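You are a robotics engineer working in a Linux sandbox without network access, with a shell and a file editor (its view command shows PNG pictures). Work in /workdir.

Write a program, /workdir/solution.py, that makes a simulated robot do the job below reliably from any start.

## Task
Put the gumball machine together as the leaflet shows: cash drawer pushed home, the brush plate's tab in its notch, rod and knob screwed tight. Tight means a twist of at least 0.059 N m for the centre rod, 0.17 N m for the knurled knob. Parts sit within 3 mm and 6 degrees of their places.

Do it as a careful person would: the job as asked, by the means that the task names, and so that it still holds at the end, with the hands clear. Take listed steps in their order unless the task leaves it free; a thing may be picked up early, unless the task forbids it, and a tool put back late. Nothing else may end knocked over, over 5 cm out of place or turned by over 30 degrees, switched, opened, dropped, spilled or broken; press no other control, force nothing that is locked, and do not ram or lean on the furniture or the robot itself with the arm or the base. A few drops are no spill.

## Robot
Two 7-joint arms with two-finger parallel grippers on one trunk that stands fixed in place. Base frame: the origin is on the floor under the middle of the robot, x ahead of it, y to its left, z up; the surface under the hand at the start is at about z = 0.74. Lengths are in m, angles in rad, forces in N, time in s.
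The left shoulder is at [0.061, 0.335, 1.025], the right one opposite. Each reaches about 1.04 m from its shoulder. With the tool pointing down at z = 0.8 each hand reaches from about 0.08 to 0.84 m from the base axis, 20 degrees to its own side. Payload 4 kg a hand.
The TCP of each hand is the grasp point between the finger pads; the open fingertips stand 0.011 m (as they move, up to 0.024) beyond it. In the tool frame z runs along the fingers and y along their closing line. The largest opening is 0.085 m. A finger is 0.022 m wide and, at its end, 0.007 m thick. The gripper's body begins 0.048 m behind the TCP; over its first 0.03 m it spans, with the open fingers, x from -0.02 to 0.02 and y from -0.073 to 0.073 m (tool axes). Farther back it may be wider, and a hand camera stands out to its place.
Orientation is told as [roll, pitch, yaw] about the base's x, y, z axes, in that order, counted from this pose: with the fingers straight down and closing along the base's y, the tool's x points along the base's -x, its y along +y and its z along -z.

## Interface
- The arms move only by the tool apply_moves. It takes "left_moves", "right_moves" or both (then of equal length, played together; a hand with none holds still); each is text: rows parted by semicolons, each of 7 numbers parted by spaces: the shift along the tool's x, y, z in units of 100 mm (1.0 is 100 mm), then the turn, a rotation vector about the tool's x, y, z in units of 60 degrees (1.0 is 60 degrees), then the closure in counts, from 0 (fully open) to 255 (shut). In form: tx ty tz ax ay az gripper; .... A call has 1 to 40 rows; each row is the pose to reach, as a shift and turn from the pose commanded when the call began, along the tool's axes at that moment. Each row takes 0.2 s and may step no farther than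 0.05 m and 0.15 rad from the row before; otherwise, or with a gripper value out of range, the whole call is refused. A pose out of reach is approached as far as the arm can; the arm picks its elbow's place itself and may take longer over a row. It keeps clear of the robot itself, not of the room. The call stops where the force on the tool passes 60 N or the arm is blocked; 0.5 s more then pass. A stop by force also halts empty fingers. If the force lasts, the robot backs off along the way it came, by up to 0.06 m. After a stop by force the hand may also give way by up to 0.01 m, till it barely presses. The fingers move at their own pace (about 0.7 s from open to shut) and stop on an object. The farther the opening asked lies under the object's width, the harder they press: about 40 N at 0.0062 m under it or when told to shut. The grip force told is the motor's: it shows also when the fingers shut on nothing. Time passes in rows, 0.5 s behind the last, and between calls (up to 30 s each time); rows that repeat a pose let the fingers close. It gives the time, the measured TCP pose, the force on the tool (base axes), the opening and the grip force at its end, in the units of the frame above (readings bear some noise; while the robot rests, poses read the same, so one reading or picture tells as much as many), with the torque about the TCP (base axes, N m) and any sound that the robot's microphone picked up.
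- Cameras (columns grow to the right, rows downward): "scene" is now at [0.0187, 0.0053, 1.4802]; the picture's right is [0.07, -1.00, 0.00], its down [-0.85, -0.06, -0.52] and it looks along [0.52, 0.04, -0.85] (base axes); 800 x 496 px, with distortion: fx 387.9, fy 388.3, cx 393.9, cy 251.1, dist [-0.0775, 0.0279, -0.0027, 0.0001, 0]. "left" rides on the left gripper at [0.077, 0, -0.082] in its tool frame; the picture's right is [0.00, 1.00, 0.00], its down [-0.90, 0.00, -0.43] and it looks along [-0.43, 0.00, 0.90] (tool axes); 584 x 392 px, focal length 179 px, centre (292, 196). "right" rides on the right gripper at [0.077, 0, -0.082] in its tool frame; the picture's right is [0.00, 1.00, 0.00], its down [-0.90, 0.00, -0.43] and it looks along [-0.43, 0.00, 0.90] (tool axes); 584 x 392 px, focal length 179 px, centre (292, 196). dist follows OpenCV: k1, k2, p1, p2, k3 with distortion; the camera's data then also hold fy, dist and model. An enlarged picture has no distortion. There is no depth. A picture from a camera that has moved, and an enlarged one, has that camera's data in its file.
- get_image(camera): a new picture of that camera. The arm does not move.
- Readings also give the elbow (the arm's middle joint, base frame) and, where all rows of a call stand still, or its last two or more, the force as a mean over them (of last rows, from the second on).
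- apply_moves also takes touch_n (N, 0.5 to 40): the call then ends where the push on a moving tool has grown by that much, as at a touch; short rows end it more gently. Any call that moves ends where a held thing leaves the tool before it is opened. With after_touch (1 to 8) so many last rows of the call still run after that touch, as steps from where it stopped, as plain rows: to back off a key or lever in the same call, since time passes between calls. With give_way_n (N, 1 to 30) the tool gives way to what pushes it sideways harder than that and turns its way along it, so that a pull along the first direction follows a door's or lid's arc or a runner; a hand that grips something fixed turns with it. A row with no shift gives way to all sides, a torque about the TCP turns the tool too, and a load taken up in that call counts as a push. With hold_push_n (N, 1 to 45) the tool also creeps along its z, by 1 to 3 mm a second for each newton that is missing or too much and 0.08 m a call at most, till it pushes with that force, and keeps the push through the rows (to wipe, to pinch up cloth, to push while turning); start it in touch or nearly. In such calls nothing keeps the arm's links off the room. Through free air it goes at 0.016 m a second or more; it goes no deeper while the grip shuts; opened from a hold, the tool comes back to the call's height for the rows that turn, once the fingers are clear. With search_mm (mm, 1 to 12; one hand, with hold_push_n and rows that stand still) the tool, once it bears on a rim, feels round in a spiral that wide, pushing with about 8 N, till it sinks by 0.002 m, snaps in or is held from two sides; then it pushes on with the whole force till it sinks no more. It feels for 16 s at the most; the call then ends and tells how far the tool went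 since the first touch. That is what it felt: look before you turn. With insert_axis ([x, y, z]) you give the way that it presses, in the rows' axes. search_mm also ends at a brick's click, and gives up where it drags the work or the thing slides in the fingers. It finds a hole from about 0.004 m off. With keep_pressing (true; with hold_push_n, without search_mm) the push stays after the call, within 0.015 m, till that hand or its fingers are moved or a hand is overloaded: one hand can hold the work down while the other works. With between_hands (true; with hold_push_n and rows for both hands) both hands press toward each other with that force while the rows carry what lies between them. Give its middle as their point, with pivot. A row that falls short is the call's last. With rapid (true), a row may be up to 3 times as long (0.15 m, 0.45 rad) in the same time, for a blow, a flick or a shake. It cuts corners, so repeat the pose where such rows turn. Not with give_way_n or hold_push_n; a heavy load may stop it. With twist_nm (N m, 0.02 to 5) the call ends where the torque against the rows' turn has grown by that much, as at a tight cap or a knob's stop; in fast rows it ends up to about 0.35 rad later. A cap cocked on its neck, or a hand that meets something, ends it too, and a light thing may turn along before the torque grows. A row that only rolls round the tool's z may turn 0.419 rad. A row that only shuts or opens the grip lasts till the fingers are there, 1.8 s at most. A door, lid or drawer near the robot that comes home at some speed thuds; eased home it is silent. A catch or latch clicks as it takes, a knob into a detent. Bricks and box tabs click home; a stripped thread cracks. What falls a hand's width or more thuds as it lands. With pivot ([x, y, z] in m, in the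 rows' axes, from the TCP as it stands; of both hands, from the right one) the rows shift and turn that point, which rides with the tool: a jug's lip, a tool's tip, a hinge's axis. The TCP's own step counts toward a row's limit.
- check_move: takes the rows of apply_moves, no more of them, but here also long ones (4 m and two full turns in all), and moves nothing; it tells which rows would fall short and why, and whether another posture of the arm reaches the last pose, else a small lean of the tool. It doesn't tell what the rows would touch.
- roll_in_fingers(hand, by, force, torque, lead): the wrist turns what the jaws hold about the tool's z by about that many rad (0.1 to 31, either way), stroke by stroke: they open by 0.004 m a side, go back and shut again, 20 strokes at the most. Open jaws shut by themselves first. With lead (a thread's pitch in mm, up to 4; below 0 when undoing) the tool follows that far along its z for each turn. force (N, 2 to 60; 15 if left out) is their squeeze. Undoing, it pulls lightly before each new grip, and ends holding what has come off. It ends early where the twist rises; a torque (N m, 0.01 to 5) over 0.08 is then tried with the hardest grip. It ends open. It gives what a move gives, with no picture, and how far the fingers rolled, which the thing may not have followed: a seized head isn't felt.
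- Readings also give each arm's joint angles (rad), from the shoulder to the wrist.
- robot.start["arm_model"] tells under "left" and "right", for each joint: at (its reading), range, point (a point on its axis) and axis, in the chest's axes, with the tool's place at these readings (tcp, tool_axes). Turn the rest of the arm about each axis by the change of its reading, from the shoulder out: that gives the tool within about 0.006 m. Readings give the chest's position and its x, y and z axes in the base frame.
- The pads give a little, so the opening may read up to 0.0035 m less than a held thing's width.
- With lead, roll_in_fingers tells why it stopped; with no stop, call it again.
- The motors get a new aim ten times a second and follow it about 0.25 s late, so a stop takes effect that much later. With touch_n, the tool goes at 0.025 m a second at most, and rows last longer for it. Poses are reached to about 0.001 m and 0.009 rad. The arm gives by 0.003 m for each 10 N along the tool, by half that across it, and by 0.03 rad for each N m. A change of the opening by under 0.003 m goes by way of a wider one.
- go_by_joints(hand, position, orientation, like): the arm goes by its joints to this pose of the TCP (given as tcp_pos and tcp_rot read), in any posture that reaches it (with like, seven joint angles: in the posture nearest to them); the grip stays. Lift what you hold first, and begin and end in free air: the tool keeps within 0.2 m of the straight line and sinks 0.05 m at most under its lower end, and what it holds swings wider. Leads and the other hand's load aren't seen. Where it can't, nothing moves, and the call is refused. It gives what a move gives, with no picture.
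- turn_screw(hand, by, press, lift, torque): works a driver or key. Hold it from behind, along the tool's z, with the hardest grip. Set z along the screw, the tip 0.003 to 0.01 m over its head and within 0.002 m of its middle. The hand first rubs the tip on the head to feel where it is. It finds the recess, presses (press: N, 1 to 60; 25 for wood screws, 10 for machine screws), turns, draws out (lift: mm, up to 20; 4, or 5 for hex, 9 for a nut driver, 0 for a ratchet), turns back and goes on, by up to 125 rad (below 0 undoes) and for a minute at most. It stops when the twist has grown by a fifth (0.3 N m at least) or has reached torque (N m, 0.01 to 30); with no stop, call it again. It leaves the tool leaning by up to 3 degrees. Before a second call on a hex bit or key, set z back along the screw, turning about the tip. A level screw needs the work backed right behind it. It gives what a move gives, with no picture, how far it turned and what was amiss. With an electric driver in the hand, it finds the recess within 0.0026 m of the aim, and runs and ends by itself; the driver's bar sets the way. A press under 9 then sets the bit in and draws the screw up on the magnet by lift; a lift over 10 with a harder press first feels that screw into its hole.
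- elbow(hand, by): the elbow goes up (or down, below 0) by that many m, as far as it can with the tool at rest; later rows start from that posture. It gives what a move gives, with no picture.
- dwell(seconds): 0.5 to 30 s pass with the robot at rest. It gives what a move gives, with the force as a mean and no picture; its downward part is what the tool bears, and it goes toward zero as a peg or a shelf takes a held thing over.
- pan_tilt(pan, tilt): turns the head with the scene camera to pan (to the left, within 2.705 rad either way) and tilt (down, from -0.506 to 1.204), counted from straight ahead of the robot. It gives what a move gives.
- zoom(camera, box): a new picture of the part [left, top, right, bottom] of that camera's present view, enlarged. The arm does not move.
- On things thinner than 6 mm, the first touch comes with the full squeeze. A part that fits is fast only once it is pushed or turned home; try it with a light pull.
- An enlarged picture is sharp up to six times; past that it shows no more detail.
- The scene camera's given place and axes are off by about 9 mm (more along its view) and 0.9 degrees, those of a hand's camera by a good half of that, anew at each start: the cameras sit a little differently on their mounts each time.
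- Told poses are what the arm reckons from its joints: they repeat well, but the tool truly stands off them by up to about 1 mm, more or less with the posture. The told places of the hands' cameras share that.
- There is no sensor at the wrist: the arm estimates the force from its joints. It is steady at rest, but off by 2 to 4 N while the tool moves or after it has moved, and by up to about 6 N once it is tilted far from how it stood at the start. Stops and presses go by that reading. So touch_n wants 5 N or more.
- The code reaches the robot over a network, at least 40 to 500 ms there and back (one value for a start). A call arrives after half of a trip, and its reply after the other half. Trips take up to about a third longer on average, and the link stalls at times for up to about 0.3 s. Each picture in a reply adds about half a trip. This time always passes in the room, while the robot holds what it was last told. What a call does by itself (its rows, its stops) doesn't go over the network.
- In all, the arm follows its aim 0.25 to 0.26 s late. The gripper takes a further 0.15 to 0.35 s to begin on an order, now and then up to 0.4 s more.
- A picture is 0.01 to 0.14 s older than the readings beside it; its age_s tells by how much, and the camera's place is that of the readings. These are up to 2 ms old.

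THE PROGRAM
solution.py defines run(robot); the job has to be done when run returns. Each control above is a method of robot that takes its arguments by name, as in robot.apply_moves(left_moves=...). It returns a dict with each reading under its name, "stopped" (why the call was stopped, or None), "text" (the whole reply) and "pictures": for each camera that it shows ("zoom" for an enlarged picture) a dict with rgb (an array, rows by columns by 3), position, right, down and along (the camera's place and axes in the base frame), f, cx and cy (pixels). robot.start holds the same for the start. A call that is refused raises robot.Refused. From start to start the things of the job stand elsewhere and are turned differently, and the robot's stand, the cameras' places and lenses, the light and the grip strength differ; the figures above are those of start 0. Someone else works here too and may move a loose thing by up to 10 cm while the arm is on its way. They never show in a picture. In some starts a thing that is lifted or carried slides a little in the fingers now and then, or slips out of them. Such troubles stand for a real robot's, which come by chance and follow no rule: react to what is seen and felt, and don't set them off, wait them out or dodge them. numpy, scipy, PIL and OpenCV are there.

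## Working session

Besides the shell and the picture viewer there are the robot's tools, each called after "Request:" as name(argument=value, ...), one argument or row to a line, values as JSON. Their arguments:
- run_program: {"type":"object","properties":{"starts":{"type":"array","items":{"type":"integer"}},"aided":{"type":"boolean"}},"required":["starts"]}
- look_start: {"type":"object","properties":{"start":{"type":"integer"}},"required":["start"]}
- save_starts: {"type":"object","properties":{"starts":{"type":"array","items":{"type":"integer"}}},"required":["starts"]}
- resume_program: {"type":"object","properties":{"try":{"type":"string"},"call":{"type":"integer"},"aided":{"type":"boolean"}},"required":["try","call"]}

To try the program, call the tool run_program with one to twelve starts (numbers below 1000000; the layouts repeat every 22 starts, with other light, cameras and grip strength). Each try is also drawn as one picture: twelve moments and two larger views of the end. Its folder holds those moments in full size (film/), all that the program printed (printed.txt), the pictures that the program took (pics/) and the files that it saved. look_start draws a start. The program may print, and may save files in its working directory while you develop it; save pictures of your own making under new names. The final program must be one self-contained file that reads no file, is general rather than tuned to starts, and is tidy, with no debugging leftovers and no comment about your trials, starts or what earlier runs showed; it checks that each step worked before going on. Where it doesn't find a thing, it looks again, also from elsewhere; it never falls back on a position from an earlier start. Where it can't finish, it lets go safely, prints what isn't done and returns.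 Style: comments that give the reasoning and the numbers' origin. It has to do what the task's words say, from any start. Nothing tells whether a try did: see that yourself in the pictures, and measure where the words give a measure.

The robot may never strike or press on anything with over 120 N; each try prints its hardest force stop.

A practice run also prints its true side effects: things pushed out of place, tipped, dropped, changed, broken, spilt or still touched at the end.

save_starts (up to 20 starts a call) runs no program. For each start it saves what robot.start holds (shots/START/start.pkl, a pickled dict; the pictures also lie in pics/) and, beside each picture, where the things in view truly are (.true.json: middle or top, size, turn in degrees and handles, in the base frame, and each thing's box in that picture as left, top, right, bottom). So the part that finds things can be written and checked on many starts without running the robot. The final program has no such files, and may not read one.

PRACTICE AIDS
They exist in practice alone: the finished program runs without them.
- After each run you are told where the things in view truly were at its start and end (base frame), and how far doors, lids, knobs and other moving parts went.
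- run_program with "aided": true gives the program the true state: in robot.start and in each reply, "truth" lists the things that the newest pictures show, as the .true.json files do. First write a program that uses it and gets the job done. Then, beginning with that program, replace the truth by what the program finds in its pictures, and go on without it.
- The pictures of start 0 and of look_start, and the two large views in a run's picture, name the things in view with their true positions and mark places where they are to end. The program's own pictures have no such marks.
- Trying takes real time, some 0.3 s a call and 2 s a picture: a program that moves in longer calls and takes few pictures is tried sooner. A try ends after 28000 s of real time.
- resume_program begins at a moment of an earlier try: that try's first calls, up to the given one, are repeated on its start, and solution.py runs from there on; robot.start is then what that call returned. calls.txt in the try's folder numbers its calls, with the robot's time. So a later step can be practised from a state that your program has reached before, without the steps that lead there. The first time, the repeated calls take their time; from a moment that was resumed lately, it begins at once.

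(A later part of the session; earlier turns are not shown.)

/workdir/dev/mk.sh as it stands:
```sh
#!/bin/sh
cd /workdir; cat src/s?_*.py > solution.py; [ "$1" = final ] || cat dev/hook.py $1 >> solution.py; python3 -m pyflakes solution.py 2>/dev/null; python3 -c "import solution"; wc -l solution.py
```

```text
[321 1040s]   ! roll_in_fingers it turns too hard, or the strokes slip, at about 0.20 N m []
[321 1040s]   rolled (9.547, False) z 257.9
[322 1056s]   rolled (0.82, True) z 258.1
[323 1068s]   rolled (0.035, True) z 258.2
[327 1072s]   sits_right knob m 0.69/1.00 lean 0.0 err [ 0.5 -0.2  0. ] tt0
The gumball machine is put together.
[328 1077s] END real 1447s cpu 40s

start 47: the program ran to its end; ended at 1018 s after 322 calls; force stops 0; side effects: none; picture: runs/039_start47/film.png
truly, at the start (base frame, m): gumball machine body middle [0.71, 0.209, 0.797], turned -98.0 degrees; cash drawer middle [0.544, -0.143, 0.752], turned 136.0 degrees; dispensing wheel middle [0.539, 0.271, 0.753], turned -128.0 degrees; brush plate middle [0.482, 0.427, 0.747], turned -4.0 degrees; machine globe middle [0.668, 0.431, 0.796], turned 100.0 degrees; top ring middle [0.76, 0.065, 0.746], turned 74.0 degrees; machine lid middle [0.708, -0.23, 0.753], turned 39.0 degrees; centre rod middle [0.611, -0.02, 0.819], turned -130.0 degrees; knurled knob middle [0.45, 0.124, 0.749], turned -44.0 degrees; peg block middle [0.611, -0.02, 0.753], turned -130.0 degrees
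truly, at the end (base frame, m): gumball machine body middle [0.67, 0.228, 0.797], turned -99.0 degrees; cash drawer middle [0.671, 0.204, 0.764], turned -99.0 degrees; dispensing wheel middle [0.675, 0.228, 0.831], turned -79.0 degrees; brush plate middle [0.672, 0.228, 0.836], turned -99.0 degrees; machine globe middle [0.676, 0.227, 0.89], turned 80.0 degrees; top ring middle [0.676, 0.228, 0.944], turned 119.0 degrees; machine lid middle [0.676, 0.228, 0.958], turned 57.0 degrees; centre rod middle [0.676, 0.227, 0.912], turned -101.0 degrees; knurled knob middle [0.676, 0.227, 0.98], turned -122.0 degrees; gumball refill carton middle [0.88, -0.265, 0.89], turned -91.0 degrees; toffee carton middle [0.88, 0.475, 0.89], turned -93.0 degrees
0 err [ 1.  -0.4  0. ] y0.3 tt0
[238 665s]   lowered short -0.2 off [0.2 0.6] F [ 0.1 -1.1  0. ]
[240 669s]   lowered short 0.1 off [0.3 0.3] F [-1.3 -0.8  3.1]
[244 673s]   sits_right ring m 0.67/1.00 lean 0.0 err [ 0.4 -1.3 -0.5] tt0
[246 676s] ASIDE lid
[246 676s] GRASP lid right h 0.46 t 0.00 cost 0.24
[250 685s]   grasp lid m 0.88/1.00 lean 0.0 err [ 0.8 -1.4  0. ] tt0
[253 691s]   opening 21.2
[257 696s]   look_in_hand lid m 0.30/0.73 lean 0.3 err [-0.1 -0.5  0.1] tt0
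[257 696s]   look_in_hand lid m 0.84/0.75 lean 0.3 err [ 0.6 -2.   0.1] tt0
[257 696s]   held: grip point at [ 0.2  1.7 19.9] lean 0.3
[259 700s]   lowered short -0.2 off [0.7 0.1] F [ 0.5 -0.9  5.3]
[263 708s] GRASP lid left h -0.76 t 0.00 cost 0.00
[267 717s]   grasp lid m 0.87/1.00 lean 0.0 err [ 0.4 -1.6  0. ] tt0
[269 722s]   MOVED lid [-3. 53.  0.] yaw 0.0 tilt 0
Trying again: the fingers shut to 0 mm at the lid.
[270 724s] DOUBT lid dropped from [520.4 -99.6 740. ]
[277 739s]   measure_fallen lid m 0.89/1.00 lean 0.0 err [ 0.  -1.1  0. ] tt0
[277 739s]   fallen lid mid [517.  -46.1 753. ] lean 0.0 true [517. -45. 753.] 0
[277 739s] GRASP lid left h -0.40 t 0.00 cost 0.00
[281 744s]   grasp lid m 0.86/1.00 lean 0.0 err [-0.2 -1.   0. ] tt0
[284 750s]   opening 20.4
[288 758s]   look_in_hand lid m 0.77/0.73 lean 0.2 err [-0.  -1.2 -0.2] tt0
[288 758s]   look_in_hand lid m 0.82/0.73 lean 0.2 err [-0.1 -1.4 -0.2] tt0
[288 758s]   held: grip point at [-0.3  0.2 20. ] lean 0.2
[290 760s]   sight rod m 0.90/1.00 lean 0.0 err [ 0.8 -0.6  0. ] y-0.2 tt0
[292 766s]   lowered short 0.0 off [0.2 0.3] F [-1.  -0.9  4. ]
[296 770s]   sits_right lid m 0.81/1.00 lean 0.0 err [-0.1 -1.1  0. ] tt0
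[298 772s] GRASP knob left h -0.50 t 0.00 cost 0.00
[302 780s]   grasp knob m 0.69/1.00 lean 0.0 err [ 0.3 -1.   0. ] tt0
[305 787s]   opening 24.0
[309 793s]   look_in_hand knob m 0.63/0.54 lean 0.1 err [ 0.7 -0.4  0.8] tt0
[309 793s]   look_in_hand knob m 0.69/0.53 lean 0.1 err [ 0.7 -0.6  0.8] tt0
[309 793s]   held: grip point at [ 0.4  0.2 19.3] lean 0.1
[311 795s]   sight lid m 0.85/1.00 lean 0.0 err [ 0. -1.  0.] tt0
[313 798s]   lowered short 0.0 off [ 0.  -0.2] F [ 0.6 -3.7  3.1]
[314 858s]   rolled (13.998, False) z 262.8
[315 920s]   rolled (13.963, False) z 260.1
[316 998s]   rolled (10.158, True) z 257.7
[317 1011s]   rolled (0.035, True) z 257.7
[321 1015s]   sits_right knob m 0.70/1.00 lean 0.0 err [ 0.  -0.6  0. ] tt0
The gumball machine is put together.
[322 1018s] END real 1375s cpu 37s

start 48: the program ran to its end; ended at 1058 s after 312 calls; force stops 0; side effects: none; picture: runs/039_start48/film.png
truly, at the start (base frame, m): gumball machine body middle [0.655, 0.181, 0.797], turned -42.0 degrees; cash drawer middle [0.51, -0.196, 0.752], turned 179.0 degrees; dispensing wheel middle [0.475, 0.222, 0.753], turned -23.0 degrees; brush plate middle [0.489, 0.076, 0.747], turned 106.0 degrees; machine globe middle [0.589, 0.381, 0.796], turned 111.0 degrees; top ring middle [0.457, -0.074, 0.746], turned 100.0 degrees; machine lid middle [0.623, -0.109, 0.753], turned 3.0 degrees; centre rod middle [0.708, -0.138, 0.819], turned -91.0 degrees; knurled knob middle [0.572, 0.003, 0.749], turned -131.0 degrees; toffee carton middle [0.88, 0.425, 0.89], turned -93.0 degrees
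truly, at the end (base frame, m): gumball machine body middle [0.598, 0.199, 0.797], turned -40.0 degrees; cash drawer middle [0.62, 0.188, 0.764], turned -40.0 degrees; dispensing wheel middle [0.602, 0.204, 0.831], turned 12.0 degrees; brush plate middle [0.6, 0.202, 0.836], turned -40.0 degrees; machine globe middle [0.602, 0.203, 0.89], turned 92.0 degrees; top ring middle [0.602, 0.204, 0.944], turned 116.0 degrees; machine lid middle [0.602, 0.203, 0.958], turned 27.0 degrees; centre rod middle [0.602, 0.203, 0.912], turned -41.0 degrees; knurled knob middle [0.602, 0.203, 0.98], turned 151.0 degrees; gumball refill carton middle [0.88, -0.315, 0.89], turned -91.0 degrees; toffee carton middle [0.88, 0.425, 0.89], turned -93.0 degrees
] tt0
[231 694s]   look_in_hand globe m 0.61/0.73 lean 0.1 err [-0.6  0.2  0.7] tt0
[231 694s]   held: grip point at [-0.1  0.2 14.6] lean 0.1
[233 696s]   sight body m 0.63/1.00 lean 0.0 err [-0.3  0.4  0. ] y0.2 tt0
[236 707s]   lowered short 0.0 off [-0.2 -0.2] F [ 1.3 -0.4  3.1]
[240 712s]   sits_right globe m 0.83/1.00 lean 0.0 err [0.3 0.6 0. ] tt0
[242 715s] GRASP ring left h -0.47 t 0.00 cost 0.00
[246 725s]   grasp ring m 0.82/1.00 lean 0.0 err [0.1 0.4 0. ] tt0
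[249 732s]   opening 59.3
[253 741s]   look_in_hand ring m 0.70/0.71 lean 0.0 err [0.4 0.2 0.2] tt0
[253 741s]   look_in_hand ring m 0.70/0.71 lean 0.0 err [0.4 0.2 0.2] tt0
[253 741s]   held: grip point at [ 0.7 -0.  13.3] lean 0.0
[255 743s]   sight rod m 0.69/0.88 lean 0.0 err [-0.4  0.7  0. ] y0.5 tt0
[258 749s]   lowered short 0.1 off [ 0.3 -0.1] F [0.1 0.7 1.6]
[260 754s]   lowered short 0.5 off [0.5 0.4] F [0.7 1.  3. ]
[264 758s]   sits_right ring m 0.69/1.00 lean 0.0 err [-0.3  0.1 -0.5] tt0
[266 762s] GRASP lid left h -0.67 t 0.15 cost 0.30
[270 772s]   grasp lid m 0.87/1.00 lean 0.0 err [0.3 0.6 0. ] tt0
[273 778s]   opening 22.1
[277 788s]   look_in_hand lid m 0.75/0.73 lean 0.1 err [ 0.1  0.3 -0.1] tt0
[277 788s]   look_in_hand lid m 0.76/0.72 lean 0.1 err [ 0.2  0.2 -0.1] tt0
[277 788s]   held: grip point at [-0.5  0.  21.8] lean 0.1
[279 790s]   sight rod m 0.86/1.00 lean 0.0 err [-0.2  0.9  0. ] y0.0 tt0
[281 797s]   lowered short -0.2 off [ 0.1 -0.3] F [0.9 0.1 2.3]
[285 801s]   sits_right lid m 0.77/1.00 lean 0.0 err [-0.1  1.   0. ] tt0
[287 804s] GRASP knob left h -0.58 t 0.00 cost 0.00
[291 813s]   grasp knob m 0.69/1.00 lean 0.0 err [-0.2  0.6  0. ] tt0
[294 820s]   opening 24.7
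[298 828s]   look_in_hand knob m 0.43/0.62 lean 0.1 err [-0.4  0.8  0.4] tt0
[298 828s]   look_in_hand knob m 0.62/0.62 lean 0.1 err [-0.   0.7  0.4] tt0
[298 828s]   held: grip point at [ 0.6 -0.  19.3] lean 0.1
[300 830s]   sight lid m 0.84/1.00 lean 0.0 err [-0.1  0.9  0. ] tt0
[302 834s]   lowered short 0.0 off [ 0.1 -0.1] F [0.7 0.4 4.4]
[303 895s]   rolled (13.998, False) z 262.9
[304 957s]   rolled (13.998, False) z 261.0
[305 1024s]   ! roll_in_fingers it turns too hard, or the strokes slip, at about 0.24 N m []
[305 1024s]   rolled (9.896, False) z 260.6
[306 1037s]   rolled (0.314, True) z 260.6
[307 1050s]   rolled (0.017, True) z 260.5
[311 1055s]   sits_right knob m 0.68/1.00 lean 0.0 err [-0.2  0.7  0. ] tt0
The gumball machine is put together.
[312 1058s] END real 1409s cpu 34s

start 49: the program ran to its end; ended at 1292 s after 420 calls; force stops 0; side effects: none; picture: runs/039_start49/film.png
truly, at the start (base frame, m): gumball machine body middle [0.57, 0.021, 0.797], turned -62.0 degrees; cash drawer middle [0.554, -0.286, 0.752], turned 130.0 degrees; dispensing wheel middle [0.727, 0.125, 0.753], turned 123.0 degrees; brush plate middle [0.548, 0.173, 0.747], turned 167.0 degrees; machine globe middle [0.685, 0.253, 0.796], turned -88.0 degrees; top ring middle [0.817, -0.007, 0.746], turned -91.0 degrees; machine lid middle [0.75, -0.261, 0.753], turned -95.0 degrees; centre rod middle [0.705, -0.081, 0.819], turned -85.0 degrees; knurled knob middle [0.556, -0.163, 0.749], turned 171.0 degrees
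truly, at the end (base frame, m): gumball machine body middle [0.539, 0.004, 0.797], turned -65.0 degrees; cash drawer middle [0.554, -0.015, 0.764], turned -65.0 degrees; dispensing wheel middle [0.544, 0.007, 0.831], turned 124.0 degrees; brush plate middle [0.542, 0.006, 0.836], turned -65.0 degrees; machine globe middle [0.544, 0.007, 0.89], turned -116.0 degrees; top ring middle [0.544, 0.007, 0.944], turned -136.0 degrees; machine lid middle [0.544, 0.007, 0.958], turned -84.0 degrees; centre rod middle [0.544, 0.007, 0.912], turned -55.0 degrees; knurled knob middle [0.544, 0.007, 0.98], turned 84.0 degrees; gumball refill carton middle [0.93, -0.315, 0.89], turned -91.0 degrees; toffee carton middle [0.93, 0.425, 0.89], turned -93.0 degrees
00 lean 0.0 err [0.3 0.1 0. ] tt0
[340 933s]   opening 59.6
[344 938s]   look_in_hand ring m 0.78/0.88 lean 0.3 err [-0.1  0.5  0.1] tt0
[344 938s]   look_in_hand ring m 0.78/0.88 lean 0.3 err [-0.1  0.5  0.1] tt0
[344 938s]   held: grip point at [-3.   0.  16.7] lean 0.3
[346 943s]   lowered short 0.0 off [0.6 0. ] F [2.2 0.  3.7]
[350 951s] GRASP ring left h -0.34 t 0.00 cost 0.00
[354 959s]   grasp ring m 0.83/1.00 lean 0.0 err [-0.5  0.2  0. ] tt0
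[357 966s]   opening 58.5
[361 973s]   look_in_hand ring m 0.65/0.83 lean 0.2 err [-0.1 -0.   0. ] tt0
[361 973s]   look_in_hand ring m 0.67/0.83 lean 0.2 err [-0.2  0.1  0. ] tt0
[361 973s]   held: grip point at [ 0.3  0.  12.9] lean 0.2
[363 975s]   sight rod m 0.79/1.00 lean 0.0 err [ 0.  -0.1  0. ] y-0.1 tt0
[366 981s]   lowered short -0.2 off [-0.1 -0.3] F [0.7 0.7 1.1]
[368 986s]   lowered short 0.4 off [-0.3  0.2] F [-0.3 -0.5  4.2]
[372 990s]   sits_right ring m 0.62/1.00 lean 0.0 err [-0.5 -0.3 -0.5] tt0
[374 995s] GRASP lid right h 0.41 t 0.00 cost 0.00
[378 1003s]   grasp lid m 0.88/1.00 lean 0.0 err [ 0.1 -0.5  0. ] tt0
[381 1009s]   opening 21.1
[385 1018s]   look_in_hand lid m 0.50/0.74 lean 0.3 err [-0.2 -0.4  0.1] tt0
[385 1018s]   look_in_hand lid m 0.81/0.74 lean 0.3 err [ 0.3 -0.1  0.1] tt0
[385 1018s]   held: grip point at [ 1.2  0.  19.9] lean 0.3
[387 1020s]   sight rod m 0.86/1.00 lean 0.0 err [ 0.4 -0.6  0. ] y0.3 tt0
[389 1026s]   lowered short -0.2 off [-0.3  0.8] F [0.9 0.2 1.3]
[393 1030s]   sits_right lid m 0.79/1.00 lean 0.0 err [0.2 0.1 0. ] tt0
[395 1035s] GRASP knob left h -0.79 t 0.00 cost 0.00
[399 1045s]   grasp knob m 0.68/1.00 lean 0.0 err [0.5 0.1 0. ] tt0
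[402 1052s]   opening 24.8
[406 1060s]   look_in_hand knob m 0.57/0.57 lean 0.1 err [0.4 0.1 0.5] tt0
[406 1060s]   look_in_hand knob m 0.59/0.57 lean 0.1 err [0.3 0.2 0.5] tt0
[406 1060s]   held: grip point at [ 0.1  0.  19.5] lean 0.1
[408 1061s]   sight lid m 0.81/1.00 lean 0.0 err [0.4 0.2 0. ] tt0
[410 1065s]   lowered short -0.1 off [ 1.  -0.6] F [2.5 0.1 3.4]
[411 1126s]   rolled (13.998, False) z 264.2
[412 1187s]   rolled (13.998, False) z 261.4
[413 1254s]   ! roll_in_fingers it turns too hard, or the strokes slip, at about 0.20 N m []
[413 1254s]   rolled (9.721, False) z 260.4
[414 1270s]   rolled (0.646, True) z 260.1
[415 1283s]   rolled (0.035, True) z 260.2
[419 1287s]   sits_right knob m 0.69/1.00 lean 0.0 err [ 0.5 -0.4  0. ] tt0
The gumball machine is put together.
[420 1292s] END real 1618s cpu 51s

start 50: the program ran to its end; ended at 1119 s after 444 calls; force stops 0; side effects: none; picture: runs/039_start50/film.png
truly, at the start (base frame, m): gumball machine body middle [0.587, 0.094, 0.797], turned 130.0 degrees; cash drawer middle [0.495, -0.078, 0.752], turned -94.0 degrees; dispensing wheel middle [0.43, 0.186, 0.753], turned -152.0 degrees; brush plate middle [0.478, 0.374, 0.747], turned 45.0 degrees; machine globe middle [0.615, 0.326, 0.796], turned 77.0 degrees; top ring middle [0.758, -0.088, 0.746], turned 52.0 degrees; machine lid middle [0.736, -0.326, 0.753], turned -155.0 degrees; centre rod middle [0.603, -0.101, 0.819], turned -98.0 degrees; knurled knob middle [0.44, 0.021, 0.749], turned -173.0 degrees; peg block middle [0.603, -0.101, 0.753], turned -98.0 degrees
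truly, at the end (base frame, m): gumball machine body middle [0.587, 0.094, 0.797], turned 130.0 degrees; cash drawer middle [0.567, 0.108, 0.764], turned 130.0 degrees; dispensing wheel middle [0.582, 0.09, 0.831], turned -149.0 degrees; brush plate middle [0.585, 0.091, 0.836], turned 130.0 degrees; machine globe middle [0.582, 0.089, 0.89], turned 53.0 degrees; top ring middle [0.583, 0.089, 0.944], turned 0.0 degrees; machine lid middle [0.582, 0.089, 0.958], turned -74.0 degrees; centre rod middle [0.582, 0.09, 0.912], turned -106.0 degrees; knurled knob middle [0.393, 0.013, 0.749], turned 54.0 degrees; gumball refill carton middle [0.88, -0.315, 0.89], turned -91.0 degrees; toffee carton middle [0.88, 0.425, 0.89], turned -93.0 degrees
 180
[407 1045s]   inspected knob False 
[407 1045s]   inspected knob False 
[407 1045s]   inspected knob False 
[407 1045s] HUNT knob
[410 1048s]   measure_fallen knob m 0.90/0.45 lean 86.8 err [155.1  22.4  12.8] tt180
[410 1048s]   fallen knob mid [554.8  40.8 753.3] lean 86.8 true [393.  13. 749.] 180
[410 1048s] ASIDE knob
Trying again: no hand can take the knob to a free place.
[410 1048s] DOUBT knob 
[415 1062s]   measure_fallen knob m 0.72/1.00 lean 180.0 err [-2.1 -2.9 17.3] tt180
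[415 1062s]   fallen knob None true [393.  13. 749.] 180
[415 1062s]   inspected knob False 
[415 1062s]   inspected knob False 
[415 1062s]   inspected knob False 
[415 1062s] HUNT knob
[418 1066s]   measure_fallen knob m 0.98/0.43 lean 86.6 err [150.3  28.8  12.7] tt180
[418 1066s]   fallen knob mid [550.   47.2 753.2] lean 86.6 true [393.  13. 749.] 180
[418 1066s] ASIDE knob
Trying again: no hand can take the knob to a free place.
[418 1066s] DOUBT knob 
[423 1079s]   measure_fallen knob m 0.70/1.00 lean 180.0 err [-1.9 -2.1 17.3] tt180
[423 1079s]   fallen knob None true [393.  13. 749.] 180
[423 1079s]   inspected knob False 
[423 1079s]   inspected knob False 
[423 1079s]   inspected knob False 
[423 1079s] HUNT knob
[426 1083s]   measure_fallen knob m 0.86/0.42 lean 90.0 err [163.2  12.4  12.9] tt180
[426 1083s]   fallen knob mid [562.8  30.9 752.9] lean 90.0 true [393.  13. 749.] 180
[426 1083s] ASIDE knob
Trying again: no hand can take the knob to a free place.
[426 1083s] DOUBT knob 
[431 1096s]   measure_fallen knob m 0.70/1.00 lean 180.0 err [-1.9 -2.8 17.3] tt180
[431 1096s]   fallen knob None true [393.  13. 749.] 180
[431 1096s]   inspected knob False 
[431 1096s]   inspected knob False 
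[431 1096s]   inspected knob False 
[431 1096s] HUNT knob
[434 1100s]   measure_fallen knob m 0.77/0.40 lean 90.0 err [144.6  36.1  12.9] tt180
[434 1100s]   fallen knob None true [393.  13. 749.] 180
[434 1100s]   inspected knob False 
[440 1109s]   measure_fallen knob m 0.02/1.00 lean 90.0 err [351.5 -13.3  12.3] tt180
[440 1109s]   fallen knob None true [393.  13. 749.] 180
[440 1109s]   inspected knob False 
[443 1113s]   measure_fallen knob m 0.80/0.42 lean 90.0 err [163.   12.8  12.3] tt180
[443 1113s]   fallen knob mid [562.7  31.3 752.3] lean 90.0 true [393.  13. 749.] 180
[443 1113s] ASIDE knob
Trying again: no hand can take the knob to a free place.
[443 1113s] DOUBT knob 
Giving up: too many steps have failed. Not done: knob.
[444 1119s] END real 1220s cpu 61s

start 51: the program ran to its end; ended at 367 s after 151 calls; force stops 0; side effects: none; picture: runs/039_start51/film.png
truly, at the start (base frame, m): gumball machine body middle [0.684, 0.108, 0.797], turned -165.0 degrees; cash drawer middle [0.526, -0.26, 0.752], turned -168.0 degrees; dispensing wheel middle [0.573, 0.243, 0.753], turned -96.0 degrees; brush plate middle [0.759, 0.365, 0.747], turned -161.0 degrees; machine globe middle [0.842, 0.196, 0.796], turned 93.0 degrees; top ring middle [0.501, 0.073, 0.746], turned -71.0 degrees; machine lid middle [0.676, -0.243, 0.753], turned -135.0 degrees; centre rod middle [0.821, -0.032, 0.819], turned -101.0 degrees; knurled knob middle [0.577, -0.04, 0.749], turned -1.0 degrees
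truly, at the end (base frame, m): gumball machine body middle [0.684, 0.108, 0.797], turned -165.0 degrees; cash drawer middle [0.526, -0.26, 0.752], turned -168.0 degrees; dispensing wheel middle [0.573, 0.243, 0.753], turned -96.0 degrees; brush plate middle [0.759, 0.365, 0.747], turned -161.0 degrees; machine globe middle [0.842, 0.196, 0.796], turned 93.0 degrees; top ring middle [0.499, 0.161, 0.746], turned -66.0 degrees; machine lid middle [0.676, -0.243, 0.753], turned -135.0 degrees; centre rod middle [0.821, -0.032, 0.819], turned -101.0 degrees; knurled knob middle [0.577, -0.04, 0.749], turned -1.0 degrees; gumball refill carton middle [0.93, -0.265, 0.89], turned -91.0 degrees
.36 t 0.00 cost 0.00
[112 280s]   JOINTS left [3.06, -1.18, 1.6, 0.82, 1.29, 1.74, -0.45] elbow [0.4461, 0.3501, 1.1919]
Trying again: the left arm was stopped: it fell short.
Trying again: the left arm was stopped: it fell short.
[115 286s]   JOINTS left [2.4, -0.8, 1.21, 1.21, 1.35, 1.55, -0.68] elbow [0.287, 0.524, 1.3219]
[116 286s] SLIDE [-60. -60.]
[116 286s] GRASP body left h -0.36 t 0.00 cost 0.00
[118 294s]   JOINTS left [3.06, -1.18, 1.6, 0.81, 1.3, 1.74, -0.44] elbow [0.4459, 0.3493, 1.1921]
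Trying again: the left arm was stopped: it fell short.
Trying again: the left arm was stopped: it fell short.
[121 300s]   JOINTS left [2.39, -0.79, 1.22, 1.23, 1.34, 1.53, -0.7] elbow [0.2819, 0.5241, 1.3249]
[122 300s] SLIDE [-60. -60.]
[122 300s] GRASP body left h -0.36 t 0.00 cost 0.00
[124 308s]   JOINTS left [3.06, -1.18, 1.6, 0.82, 1.3, 1.74, -0.45] elbow [0.446, 0.3493, 1.1921]
Trying again: the left arm was stopped: it fell short.
Trying again: the left arm was stopped: it fell short.
[128 314s] SLIDE [-60. -60.]
[128 314s] GRASP body left h -0.36 t 0.00 cost 0.00
Trying again: the left arm was stopped: it fell short.
Trying again: the left arm was stopped: it fell short.
[133 327s]   JOINTS left [2.4, -0.8, 1.21, 1.23, 1.35, 1.54, -0.7] elbow [0.285, 0.524, 1.3231]
[134 327s] SLIDE [-60. -60.]
[134 327s] GRASP body left h -0.36 t 0.00 cost 0.00
[136 335s]   JOINTS left [3.06, -1.18, 1.61, 0.81, 1.29, 1.74, -0.44] elbow [0.4461, 0.3489, 1.192]
Trying again: the left arm was stopped: it fell short.
Trying again: the left arm was stopped: it fell short.
[139 341s]   JOINTS left [2.4, -0.79, 1.22, 1.23, 1.34, 1.53, -0.69] elbow [0.283, 0.5231, 1.3249]
[140 341s] SLIDE [-60. -60.]
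[140 341s] GRASP body left h -0.36 t 0.00 cost 0.00
[142 348s]   JOINTS left [3.06, -1.18, 1.59, 0.82, 1.31, 1.74, -0.45] elbow [0.4471, 0.349, 1.1899]
Trying again: the left arm was stopped: it fell short.
Trying again: the left arm was stopped: it fell short.
[145 354s]   JOINTS left [2.39, -0.78, 1.23, 1.22, 1.33, 1.53, -0.7] elbow [0.2801, 0.5219, 1.3281]
[146 354s] SLIDE [-60. -60.]
[146 354s] GRASP body left h -0.36 t 0.00 cost 0.00
[148 361s]   JOINTS left [3.06, -1.19, 1.58, 0.81, 1.32, 1.75, -0.45] elbow [0.4482, 0.3501, 1.1879]
Trying again: the left arm was stopped: it fell short.
Trying again: the left arm was stopped: it fell short.
Giving up: too many steps have failed. Not done: drawer, wheel, plate, rod, globe, ring, lid, knob.
[151 367s] END real 375s cpu 34s

start 52: the program ran to its end; ended at 118 s after 52 calls; force stops 0; side effects: none; picture: runs/039_start52/film.png
truly, at the start (base frame, m): gumball machine body middle [0.693, 0.283, 0.797], turned 167.0 degrees; cash drawer middle [0.647, -0.041, 0.752], turned 2.0 degrees; dispensing wheel middle [0.538, 0.194, 0.753], turned -18.0 degrees; brush plate middle [0.549, 0.39, 0.747], turned 161.0 degrees; machine globe middle [0.672, 0.505, 0.796], turned -2.0 degrees; top ring middle [0.72, 0.153, 0.746], turned 66.0 degrees; machine lid middle [0.585, -0.202, 0.753], turned 85.0 degrees; centre rod middle [0.661, 0.047, 0.819], turned -103.0 degrees; knurled knob middle [0.51, 0.07, 0.749], turned -94.0 degrees
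truly, at the end (base frame, m): gumball machine body middle [0.693, 0.283, 0.797], turned 167.0 degrees; cash drawer middle [0.647, -0.041, 0.752], turned 2.0 degrees; dispensing wheel middle [0.538, 0.194, 0.753], turned -18.0 degrees; brush plate middle [0.549, 0.39, 0.747], turned 161.0 degrees; machine globe middle [0.672, 0.505, 0.796], turned -2.0 degrees; top ring middle [0.72, 0.153, 0.746], turned 66.0 degrees; machine lid middle [0.585, -0.202, 0.753], turned 85.0 degrees; centre rod middle [0.661, 0.047, 0.819], turned -103.0 degrees; knurled knob middle [0.51, 0.07, 0.749], turned -94.0 degrees; gumball refill carton middle [0.93, -0.215, 0.89], turned -91.0 degrees
ort.
Trying again: the left arm was stopped: it fell short.
[17 43s]   JOINTS left [2.37, -0.73, 1.33, 1.21, 1.22, 1.45, -0.65] elbow [0.265, 0.5152, 1.343]
[18 43s] HUNT lid
[19 48s]   JOINTS left [3.06, -0.96, 1.62, 1.16, 1.22, 1.42, -0.61] elbow [0.4021, 0.3451, 1.2699]
Trying again: the left arm was stopped: it fell short.
Trying again: the left arm was stopped: it fell short.
[22 53s]   JOINTS left [2.32, -0.63, 1.46, 1.23, 1.08, 1.33, -0.62] elbow [0.2349, 0.5, 1.3679]
[23 53s] HUNT lid
[24 58s]   JOINTS left [3.06, -0.96, 1.62, 1.17, 1.22, 1.41, -0.61] elbow [0.4011, 0.3449, 1.2709]
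Trying again: the left arm was stopped: it fell short.
Trying again: the left arm was stopped: it fell short.
[27 64s]   JOINTS left [2.32, -0.64, 1.45, 1.24, 1.09, 1.33, -0.63] elbow [0.235, 0.5021, 1.367]
[28 64s] HUNT lid
[29 69s]   JOINTS left [3.06, -0.98, 1.6, 1.17, 1.25, 1.43, -0.62] elbow [0.405, 0.3459, 1.2659]
Trying again: the left arm was stopped: it fell short.
Trying again: the left arm was stopped: it fell short.
[32 75s]   JOINTS left [2.37, -0.73, 1.32, 1.22, 1.24, 1.46, -0.66] elbow [0.264, 0.514, 1.3428]
[33 75s] HUNT lid
[34 80s]   JOINTS left [3.06, -0.96, 1.62, 1.17, 1.23, 1.42, -0.62] elbow [0.401, 0.3462, 1.2711]
Trying again: the left arm was stopped: it fell short.
Trying again: the left arm was stopped: it fell short.
[37 86s]   JOINTS left [2.37, -0.74, 1.29, 1.23, 1.27, 1.48, -0.68] elbow [0.2679, 0.5179, 1.339]
[38 86s] HUNT lid
[39 91s]   JOINTS left [3.06, -0.97, 1.61, 1.16, 1.24, 1.42, -0.62] elbow [0.403, 0.3459, 1.268]
Trying again: the left arm was stopped: it fell short.
Trying again: the left arm was stopped: it fell short.
[42 97s]   JOINTS left [2.38, -0.75, 1.29, 1.22, 1.27, 1.48, -0.67] elbow [0.2711, 0.5182, 1.3371]
[43 97s] HUNT lid
[44 102s]   JOINTS left [3.06, -0.96, 1.62, 1.16, 1.23, 1.42, -0.61] elbow [0.402, 0.3451, 1.27]
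Trying again: the left arm was stopped: it fell short.
Trying again: the left arm was stopped: it fell short.
[47 107s]   JOINTS left [2.33, -0.63, 1.45, 1.23, 1.08, 1.34, -0.62] elbow [0.235, 0.5001, 1.368]
[48 107s] HUNT lid
[49 112s]   JOINTS left [3.06, -0.96, 1.62, 1.17, 1.22, 1.41, -0.62] elbow [0.3998, 0.3461, 1.272]
Trying again: the left arm was stopped: it fell short.
Giving up: too many steps have failed. Not done: drawer, wheel, plate, rod, globe, ring, lid, knob.
[52 118s]   JOINTS left [2.33, -0.64, 1.45, 1.23, 1.08, 1.34, -0.62] elbow [0.237, 0.5001, 1.367]
[52 118s] END real 129s cpu 14s

start 53: the program ran to its end; ended at 1075 s after 320 calls; force stops 0; side effects: none; picture: runs/039_start53/film.png
truly, at the start (base frame, m): gumball machine body middle [0.518, 0.087, 0.797], turned -110.0 degrees; cash drawer middle [0.565, -0.241, 0.752], turned 133.0 degrees; dispensing wheel middle [0.531, 0.247, 0.753], turned 89.0 degrees; brush plate middle [0.465, 0.35, 0.747], turned 92.0 degrees; machine globe middle [0.692, 0.16, 0.796], turned 96.0 degrees; top ring middle [0.711, -0.026, 0.746], turned 88.0 degrees; machine lid middle [0.704, -0.266, 0.753], turned 155.0 degrees; centre rod middle [0.59, -0.058, 0.819], turned -120.0 degrees; knurled knob middle [0.753, -0.134, 0.749], turned -145.0 degrees; peg block middle [0.59, -0.058, 0.753], turned -120.0 degrees
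truly, at the end (base frame, m): gumball machine body middle [0.518, 0.087, 0.797], turned -111.0 degrees; cash drawer middle [0.516, 0.062, 0.764], turned -111.0 degrees; dispensing wheel middle [0.523, 0.085, 0.831], turned 116.0 degrees; brush plate middle [0.521, 0.086, 0.836], turned -111.0 degrees; machine globe middle [0.523, 0.085, 0.89], turned 82.0 degrees; top ring middle [0.523, 0.085, 0.944], turned 87.0 degrees; machine lid middle [0.524, 0.085, 0.958], turned -135.0 degrees; centre rod middle [0.523, 0.085, 0.912], turned -107.0 degrees; knurled knob middle [0.523, 0.085, 0.98], turned 162.0 degrees; gumball refill carton middle [0.88, -0.315, 0.89], turned -91.0 degrees; toffee carton middle [0.88, 0.425, 0.89], turned -93.0 degrees
 err [ 0.1 -0.6  0. ] tt0
[240 718s]   opening 59.2
[244 725s]   look_in_hand ring m 0.65/0.90 lean 0.2 err [ 0.4 -0.6 -0.3] tt1
[244 725s]   look_in_hand ring m 0.73/0.89 lean 0.2 err [ 0.6 -0.8 -0.3] tt1
[244 725s]   held: grip point at [ 0.1  0.1 14.8] lean 0.2
[246 727s]   sight rod m 0.66/1.00 lean 0.0 err [ 0.4 -0.5  0. ] y-0.6 tt0
[249 733s]   lowered short -0.4 off [0.5 0.3] F [ 0.1 -0.3  0.1]
[251 738s]   lowered short 0.3 off [-0.2 -0.2] F [ 1.  -2.1  4.4]
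[255 742s]   sits_right ring m 0.67/1.00 lean 0.0 err [ 0.1 -0.3 -0.5] tt0
[257 747s] GRASP lid right h -0.49 t 0.00 cost 0.02
[261 755s]   grasp lid m 0.86/1.00 lean 0.0 err [ 0.1 -0.3  0. ] tt0
[264 762s]   opening 22.0
[268 769s]   look_in_hand lid m 0.75/0.75 lean 0.1 err [0.1 0.1 0.1] tt0
[268 769s]   look_in_hand lid m 0.84/0.75 lean 0.1 err [0.  0.3 0.1] tt0
[268 769s]   held: grip point at [ 0.1 -0.2 20.5] lean 0.1
[270 771s]   sight rod m 0.81/1.00 lean 0.0 err [0.4 0.1 0. ] y0.0 tt0
[272 778s]   lowered short -0.3 off [0.3 0.3] F [ 3.2 -0.3  5.2]
[276 782s]   sits_right lid m 0.81/1.00 lean 0.0 err [0. 0. 0.] tt0
[278 788s] ASIDE knob
[278 788s] GRASP knob right h -0.02 t 0.15 cost 0.39
[282 796s]   grasp knob m 0.68/1.00 lean 0.0 err [-0.2  0.   0. ] tt0
[285 803s]   opening 24.8
[289 807s]   look_in_hand knob m 0.65/0.62 lean 0.1 err [ 0.4 -0.3 -0.1] tt0
[289 807s]   look_in_hand knob m 0.67/0.64 lean 0.1 err [ 0.2 -0.1 -0.1] tt0
[289 807s]   held: grip point at [-0.6 -0.2 21. ] lean 0.1
[291 812s]   lowered short -0.3 off [ 0.5 -0.1] F [ 2.9 -0.4  5.7]
[295 820s] GRASP knob right h 0.25 t 0.00 cost 0.00
[299 827s]   grasp knob m 0.68/1.00 lean 0.0 err [-0.1  0.   0. ] tt0
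[302 834s]   opening 24.8
[306 843s]   look_in_hand knob m 0.57/0.60 lean 0.1 err [0.5 0.1 0.1] tt1
[306 843s]   look_in_hand knob m 0.58/0.58 lean 0.1 err [0.4 0.3 0.1] tt1
[306 843s]   held: grip point at [-0.4 -0.2 19.4] lean 0.1
[308 844s]   sight lid m 0.78/1.00 lean 0.0 err [-0.1  0.4  0. ] tt0
[310 848s]   lowered short -0.1 off [-0.4 -0.2] F [ 0.  -1.   3.6]
[311 909s]   rolled (13.998, False) z 264.3
[312 970s]   rolled (13.963, False) z 262.0
[313 1038s]   ! roll_in_fingers it turns too hard, or the strokes slip, at about 0.20 N m []
[313 1038s]   rolled (9.547, False) z 262.1
[314 1054s]   rolled (0.663, True) z 262.2
[315 1066s]   rolled (0.035, True) z 262.2
[319 1070s]   sits_right knob m 0.63/1.00 lean 0.0 err [0.6 0.2 0. ] tt0
The gumball machine is put together.
[320 1075s] END real 1403s cpu 37s

start 54: the program ran to its end; ended at 1148 s after 386 calls; force stops 0; side effects: none; picture: runs/039_start54/film.png
truly, at the start (base frame, m): gumball machine body middle [0.661, -0.055, 0.797], turned 38.0 degrees; cash drawer middle [0.445, -0.314, 0.752], turned 66.0 degrees; dispensing wheel middle [0.68, 0.111, 0.753], turned 69.0 degrees; brush plate middle [0.832, 0.214, 0.747], turned 22.0 degrees; machine globe middle [0.914, -0.014, 0.796], turned 120.0 degrees; top ring middle [0.745, -0.201, 0.746], turned -24.0 degrees; machine lid middle [0.534, -0.129, 0.753], turned 52.0 degrees; centre rod middle [0.567, -0.257, 0.819], turned -100.0 degrees; knurled knob middle [0.585, 0.027, 0.749], turned 91.0 degrees; peg block middle [0.567, -0.257, 0.753], turned -100.0 degrees; gumball refill carton middle [0.612, -0.562, 0.89], turned -136.0 degrees; gumball refill carton middle [0.612, -0.562, 0.79], turned -132.0 degrees
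truly, at the end (base frame, m): gumball machine body middle [0.568, -0.07, 0.797], turned 33.0 degrees; cash drawer middle [0.584, -0.051, 0.764], turned 33.0 degrees; dispensing wheel middle [0.565, -0.065, 0.831], turned 50.0 degrees; brush plate middle [0.567, -0.067, 0.836], turned 34.0 degrees; machine globe middle [0.565, -0.064, 0.89], turned 80.0 degrees; top ring middle [0.565, -0.064, 0.944], turned -8.0 degrees; machine lid middle [0.565, -0.065, 0.958], turned 117.0 degrees; centre rod middle [0.565, -0.065, 0.912], turned -64.0 degrees; knurled knob middle [0.565, -0.065, 0.98], turned -87.0 degrees; gumball refill carton middle [0.612, -0.562, 0.89], turned -136.0 degrees
 tt0
[311 807s]   look_in_hand ring m 0.74/0.79 lean 0.1 err [ 0.  -0.1  0.4] tt0
[311 807s]   held: grip point at [ 1.  -0.  13.9] lean 0.1
[313 808s]   sight rod m 0.82/1.00 lean 0.0 err [-0.7 -0.2  0. ] y0.2 tt0
[316 814s]   lowered short 3.6 off [0.3 0.6] F [-1.4 -0.3  7. ]
[317 815s]   lowered short 0.3 off [-0.1  1.4] F [-0.1  0.   4.6]
[321 819s]   sits_right ring m 0.67/1.00 lean 0.0 err [-0.9 -0.1 -0.5] tt0
[323 823s] GRASP lid left h -0.94 t 0.00 cost 0.00
[327 833s]   grasp lid m 0.87/1.00 lean 0.0 err [ 0.1 -0.7  0. ] tt0
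[330 839s]   opening 20.5
[334 845s]   look_in_hand lid m 0.78/0.74 lean 0.3 err [ 0.2 -0.6 -0.1] tt0
[334 845s]   look_in_hand lid m 0.82/0.75 lean 0.3 err [ 0.1 -0.4 -0.1] tt0
[334 845s]   held: grip point at [-0.5 -0.1 20.1] lean 0.3
[336 846s]   sight rod m 0.71/1.00 lean 0.0 err [-0.5 -0.5  0. ] y22.1 tt0
[338 852s]   lowered short -0.4 off [ 0.2 -0. ] F [ 1.7 -1.7  3.5]
[342 856s]   sits_right lid m 0.77/1.00 lean 0.0 err [-0.4 -0.3  0. ] tt0
[344 860s] ASIDE knob
[344 860s] GRASP knob left h 1.27 t -0.30 cost 1.40
[348 870s]   grasp knob m 0.66/1.00 lean 0.0 err [-0.5 -0.4  0. ] tt0
[351 876s]   opening 24.0
[355 881s]   look_in_hand knob m 0.64/0.55 lean 0.1 err [ 0.  -0.5 -0. ] tt1
[355 881s]   look_in_hand knob m 0.65/0.55 lean 0.1 err [-0.  -0.4 -0. ] tt1
[355 881s]   held: grip point at [ 2.3 -0.1 21.8] lean 0.1
[357 885s]   lowered short 0.1 off [ 0.4 -0.4] F [ 1.3 -0.9  4.5]
[361 894s] GRASP knob left h -0.40 t 0.00 cost 0.00
[365 901s]   grasp knob m 0.73/1.00 lean 0.0 err [ 0.2 -0.7  0. ] tt0
[368 907s]   opening 24.3
[372 914s]   look_in_hand knob m 0.60/0.56 lean 0.3 err [-0.5 -0.2  0.3] tt0
[372 914s]   look_in_hand knob m 0.59/0.56 lean 0.3 err [-0.5 -0.2  0.3] tt0
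[372 914s]   held: grip point at [-0.1 -0.  19.4] lean 0.3
[374 916s]   sight lid m 0.80/1.00 lean 0.0 err [-0.1 -0.3  0. ] tt0
[376 919s]   lowered short -0.3 off [-0.3 -0.2] F [ 0.3 -2.6  4.7]
[377 980s]   rolled (13.998, False) z 262.5
[378 1040s]   rolled (13.963, False) z 260.0
[379 1109s]   ! roll_in_fingers it turns too hard, or the strokes slip, at about 0.22 N m []
[379 1109s]   rolled (9.547, False) z 259.0
[380 1124s]   rolled (0.471, True) z 258.7
[381 1136s]   rolled (0.035, True) z 258.9
[383 1141s]   JOINTS left [0.65, 1.05, -0.6, 0.04, 0.59, 2.05, -0.02] elbow [0.3519, 0.1141, 1.2381]
[385 1142s]   sits_right knob m 0.68/1.00 lean 0.0 err [-0.2 -0.3  0. ] tt0
The gumball machine is put together.
[386 1148s] END real 1501s cpu 48s

start 55: the program ran to its end; ended at 1148 s after 378 calls; force stops 0; side effects: none; picture: runs/039_start55/film.png
truly, at the start (base frame, m): gumball machine body middle [0.542, -0.026, 0.797], turned -60.0 degrees; cash drawer middle [0.453, -0.32, 0.752], turned -49.0 degrees; dispensing wheel middle [0.738, 0.061, 0.753], turned 34.0 degrees; brush plate middle [0.588, 0.174, 0.747], turned 143.0 degrees; machine globe middle [0.612, 0.398, 0.796], turned 68.0 degrees; top ring middle [0.446, -0.18, 0.746], turned 168.0 degrees; machine lid middle [0.626, -0.313, 0.753], turned -159.0 degrees; centre rod middle [0.688, -0.123, 0.819], turned -82.0 degrees; knurled knob middle [0.705, -0.053, 0.749], turned -176.0 degrees; peg block middle [0.688, -0.123, 0.753], turned -82.0 degrees
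truly, at the end (base frame, m): gumball machine body middle [0.503, -0.026, 0.797], turned -61.0 degrees; cash drawer middle [0.52, -0.044, 0.764], turned -61.0 degrees; dispensing wheel middle [0.508, -0.023, 0.831], turned 51.0 degrees; brush plate middle [0.506, -0.024, 0.836], turned -61.0 degrees; machine globe middle [0.509, -0.023, 0.89], turned 24.0 degrees; top ring middle [0.509, -0.023, 0.944], turned -180.0 degrees; machine lid middle [0.508, -0.023, 0.958], turned -124.0 degrees; centre rod middle [0.508, -0.023, 0.912], turned -55.0 degrees; knurled knob middle [0.508, -0.023, 0.98], turned 47.0 degrees; gumball refill carton middle [0.88, -0.315, 0.89], turned -91.0 degrees; toffee carton middle [0.88, 0.425, 0.89], turned -93.0 degrees
om [ 626.  -313.1  773.8]
[300 792s]   measure_fallen lid m 0.89/1.00 lean 0.0 err [-0.1  0.5  0. ] tt0
[300 792s]   fallen lid mid [ 624.9 -310.5  753. ] lean 0.0 true [ 625. -311.  753.] 0
[300 792s] GRASP lid right h 0.04 t 0.00 cost 0.00
[304 797s]   grasp lid m 0.87/1.00 lean 0.0 err [0.1 0.6 0. ] tt0
[307 803s]   opening 20.4
[311 811s]   look_in_hand lid m 0.78/0.74 lean 0.1 err [-0.4  0.3  0.4] tt0
[311 811s]   look_in_hand lid m 0.83/0.74 lean 0.1 err [-0.2  0.4  0.4] tt0
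[311 811s]   held: grip point at [ 0.8 -0.  19.7] lean 0.1
[313 813s]   sight rod m 0.78/1.00 lean 0.0 err [0.2 0.1 0. ] y0.8 tt0
[315 818s]   lowered short -0.0 off [-0.1  0.1] F [-0.8  1.3  2.9]
[319 822s]   sits_right lid m 0.81/1.00 lean 0.0 err [0.1 0.3 0. ] tt0
[321 826s] GRASP knob right h 1.61 t 0.00 cost 0.12
[325 834s]   grasp knob m 0.70/1.00 lean 0.0 err [-0.   0.5  0. ] tt0
[327 838s]   MOVED knob [85. -4.  0.] yaw 356.0 tilt 0
Trying again: the fingers shut to 0 mm at the knob.
[328 840s] DOUBT knob dropped from [705.  -52.5 740. ]
[335 854s]   measure_fallen knob m 0.77/1.00 lean 0.0 err [-0.3  1.6  0. ] tt0
[335 854s]   fallen knob mid [789.7 -55.4 748.7] lean 0.0 true [790. -57. 749.] 0
[335 854s] ASIDE knob
[335 854s] GRASP knob right h 2.77 t -0.30 cost 1.54
[340 870s]   grasp knob m 0.70/1.00 lean 0.0 err [-0.3  0.5  0. ] tt0
[343 876s]   opening 24.8
[347 881s]   look_in_hand knob m 0.59/0.63 lean 0.2 err [-0.1 -0.3 -0.2] tt0
[347 881s]   look_in_hand knob m 0.75/0.63 lean 0.2 err [-0.5  0.  -0.2] tt0
[347 881s]   held: grip point at [ 2.4  0.  21.5] lean 0.2
[349 885s]   lowered short 0.0 off [0.1 0.4] F [-3.4 -1.5  4.4]
[353 894s] GRASP knob left h -0.41 t 0.00 cost 0.00
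[357 902s]   grasp knob m 0.73/1.00 lean 0.0 err [-0.2  1.1  0. ] tt0
[360 908s]   opening 24.8
[364 916s]   look_in_hand knob m 0.54/0.60 lean 0.3 err [0.  1.2 0.4] tt0
[364 916s]   look_in_hand knob m 0.54/0.60 lean 0.3 err [0.  1.2 0.4] tt0
[364 916s]   held: grip point at [ 0.8 -0.  19.4] lean 0.3
[366 917s]   sight lid m 0.82/1.00 lean 0.0 err [0.3 1.2 0. ] tt0
[368 921s]   lowered short -0.5 off [ 0.2 -0.1] F [ 1.1 -2.7  0.7]
[369 982s]   rolled (13.998, False) z 263.8
[370 1043s]   rolled (13.998, False) z 263.6
[371 1114s]   rolled (10.699, False) z 263.7
[372 1126s]   rolled (0.035, True) z 263.9
[373 1138s]   rolled (0.035, True) z 264.1
[377 1143s]   sits_right knob m 0.72/1.00 lean 0.0 err [0.7 1.  0. ] tt0
The gumball machine is put together.
[378 1148s] END real 1438s cpu 56s
```

```bash
cd /workdir; sh dev/mk.sh final; for d in runs/039_start*; do echo "== $d"; grep -E "Trying|Giving|MOVED|HUNT|ASIDE|SLIDE|PUT|!|Trace|Error|JOINTS" $d/printed.txt | grep -v "MOVED drawer\|MOVED rod \[ 0.  0. -3\|roll_in" | cut -c1-130 | head -9; done
```

```text
2152 solution.py
== runs/039_start44
[78 203s] ASIDE wheel
[95 244s] SLIDE [-80.  40.]
[312 871s]   MOVED knob [-31.  82.   0.] yaw 4.0 tilt 0
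Trying again: the fingers shut to 0 mm at the knob.
[344 1153s]   JOINTS right [0.63, 1.0, -0.04, 0.13, 0.04, 2.01, 0.01] elbow [0.3481, -0.1251, 1.2541]
== runs/039_start45
[79 203s] ASIDE drawer
Trying again: the fingers shut to 0 mm at the drawer.
[93 243s] ASIDE drawer
[232 732s]   ! apply_moves stopped in row 3 (left hand): the held thing left the tool; the commanded pose is now the measured one 
Trying again: the globe has slipped out of the fingers.
Trying again: the knob sits askew in the fingers.
[320 925s] PUT BACK knob
== runs/039_start46
[82 208s] SLIDE [-80. -20.]
[211 645s]   MOVED globe [ 93. -32.   0.] yaw 0.0 tilt 0
Trying again: the fingers shut to 0 mm at the globe.
[265 753s] ASIDE lid
== runs/039_start47
[78 183s] SLIDE [-40.  20.]
[246 676s] ASIDE lid
[269 722s]   MOVED lid [-3. 53.  0.] yaw 0.0 tilt 0
Trying again: the fingers shut to 0 mm at the lid.
== runs/039_start48
[57 143s]   MOVED ring [ 58. -36.   0.] yaw 3.0 tilt 0
[58 144s]   MOVED ring [12. -7.  0.] yaw 0.0 tilt 0
Trying again: the ring is no longer where it was.
[87 221s] SLIDE [-60.  20.]
== runs/039_start49
[33 79s] HUNT globe
Trying again: the globe is not to be found.
[94 199s] HUNT globe
[109 222s] HUNT knob
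[154 338s] SLIDE [-40. -20.]
Trying again: the body has not arrived.
[174 383s] SLIDE [20. 40.]
[333 916s] ASIDE ring
== runs/039_start50
[80 203s] ASIDE wheel
Trying again: the wheel has slipped out of the fingers.
[95 238s] ASIDE wheel
[219 504s]   ! apply_moves stopped in row 2 (right hand): it sank and bears again, or is held from two sides; the commanded pose i
[270 775s]   ! apply_moves stopped in row 18 (right hand): the held thing left the tool; the commanded pose is now the measured on
Trying again: the ring has slipped out of the fingers.
Trying again: the knob has slipped out of the fingers.
[337 900s] HUNT knob
[346 910s] ASIDE knob
== runs/039_start51
[1 5s]   JOINTS left [2.57, -0.43, 2.15, 1.26, 0.36, 1.63, 0.02] elbow [0.2131, 0.4101, 1.409]
[2 8s]   JOINTS left [2.52, -0.31, 2.25, 1.21, 0.39, 1.05, -0.24] elbow [0.169, 0.39, 1.427]
[8 27s]   JOINTS left [3.02, -0.78, 2.3, 1.35, 0.68, 1.04, -0.42] elbow [0.351, 0.3502, 1.3293]
[11 32s]   JOINTS left [3.06, -1.23, 1.61, 1.13, 1.52, 1.3, -0.63] elbow [0.453, 0.349, 1.173]
[14 38s]   JOINTS left [2.39, -0.76, 1.25, 1.2, 1.3, 1.52, -0.67] elbow [0.2761, 0.5188, 1.3329]
[28 70s]   JOINTS left [2.53, -1.17, 1.57, 1.21, 1.34, 1.52, -0.65] elbow [0.3828, 0.5412, 1.1938]
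[31 74s]   JOINTS left [2.74, -1.19, 1.58, 1.25, 1.52, 1.3, -0.7] elbow [0.4221, 0.473, 1.187]
[34 79s]   JOINTS left [3.06, -1.11, 1.56, 1.46, 1.3, 1.44, -0.78] elbow [0.434, 0.3497, 1.2181]
[37 85s]   JOINTS left [2.55, -1.25, 1.67, 1.73, 1.27, 1.42, -0.94] elbow [0.396, 0.5419, 1.164]
== runs/039_start52
[1 5s]   JOINTS left [2.64, -0.4, 2.34, 1.26, 0.29, 1.59, 0.12] elbow [0.2091, 0.393, 1.4129]
[2 8s]   JOINTS left [2.55, -0.3, 2.31, 1.21, 0.37, 1.04, -0.22] elbow [0.1681, 0.383, 1.4281]
[8 27s]   JOINTS left [2.78, -0.63, 2.46, 1.51, 0.52, 0.91, -0.34] elbow [0.2961, 0.4, 1.3657]
[11 33s]   JOINTS left [3.06, -0.8, 2.18, 1.38, 0.78, 1.08, -0.5] elbow [0.3591, 0.3392, 1.321]
[14 36s]   JOINTS left [3.06, -1.14, 1.6, 1.3, 1.3, 1.46, -0.7] elbow [0.4389, 0.349, 1.208]
Trying again: the left arm was stopped: it fell short.
Trying again: the left arm was stopped: it fell short.
[17 43s]   JOINTS left [2.37, -0.73, 1.33, 1.21, 1.22, 1.45, -0.65] elbow [0.265, 0.5152, 1.343]
[18 43s] HUNT lid
== runs/039_start53
[122 303s]   MOVED wheel [ 64. -49.   0.] yaw 6.0 tilt 0
Trying again: the fingers shut to 0 mm at the wheel.
[278 788s] ASIDE knob
== runs/039_start54
[78 185s] SLIDE [-20. -20.]
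[95 219s] ASIDE lid
[112 258s] SLIDE [-80.   0.]
[185 395s] ASIDE plate
[261 709s] ASIDE globe
[344 860s] ASIDE knob
[383 1141s]   JOINTS left [0.65, 1.05, -0.6, 0.04, 0.59, 2.05, -0.02] elbow [0.3519, 0.1141, 1.2381]
== runs/039_start55
[36 84s] HUNT knob
[87 196s] SLIDE [-40.   0.]
[231 654s]   ! apply_moves stopped in row 12 (left hand): the held thing left the tool; the commanded pose is now the measured one
Trying again: the globe has slipped out of the fingers.
[292 777s]   ! apply_moves stopped in row 3 (right hand): the held thing left the tool; the commanded pose is now the measured one
Trying again: the lid has slipped out of the fingers.
[327 838s]   MOVED knob [85. -4.  0.] yaw 356.0 tilt 0
Trying again: the fingers shut to 0 mm at the knob.
[335 854s] ASIDE knob
```

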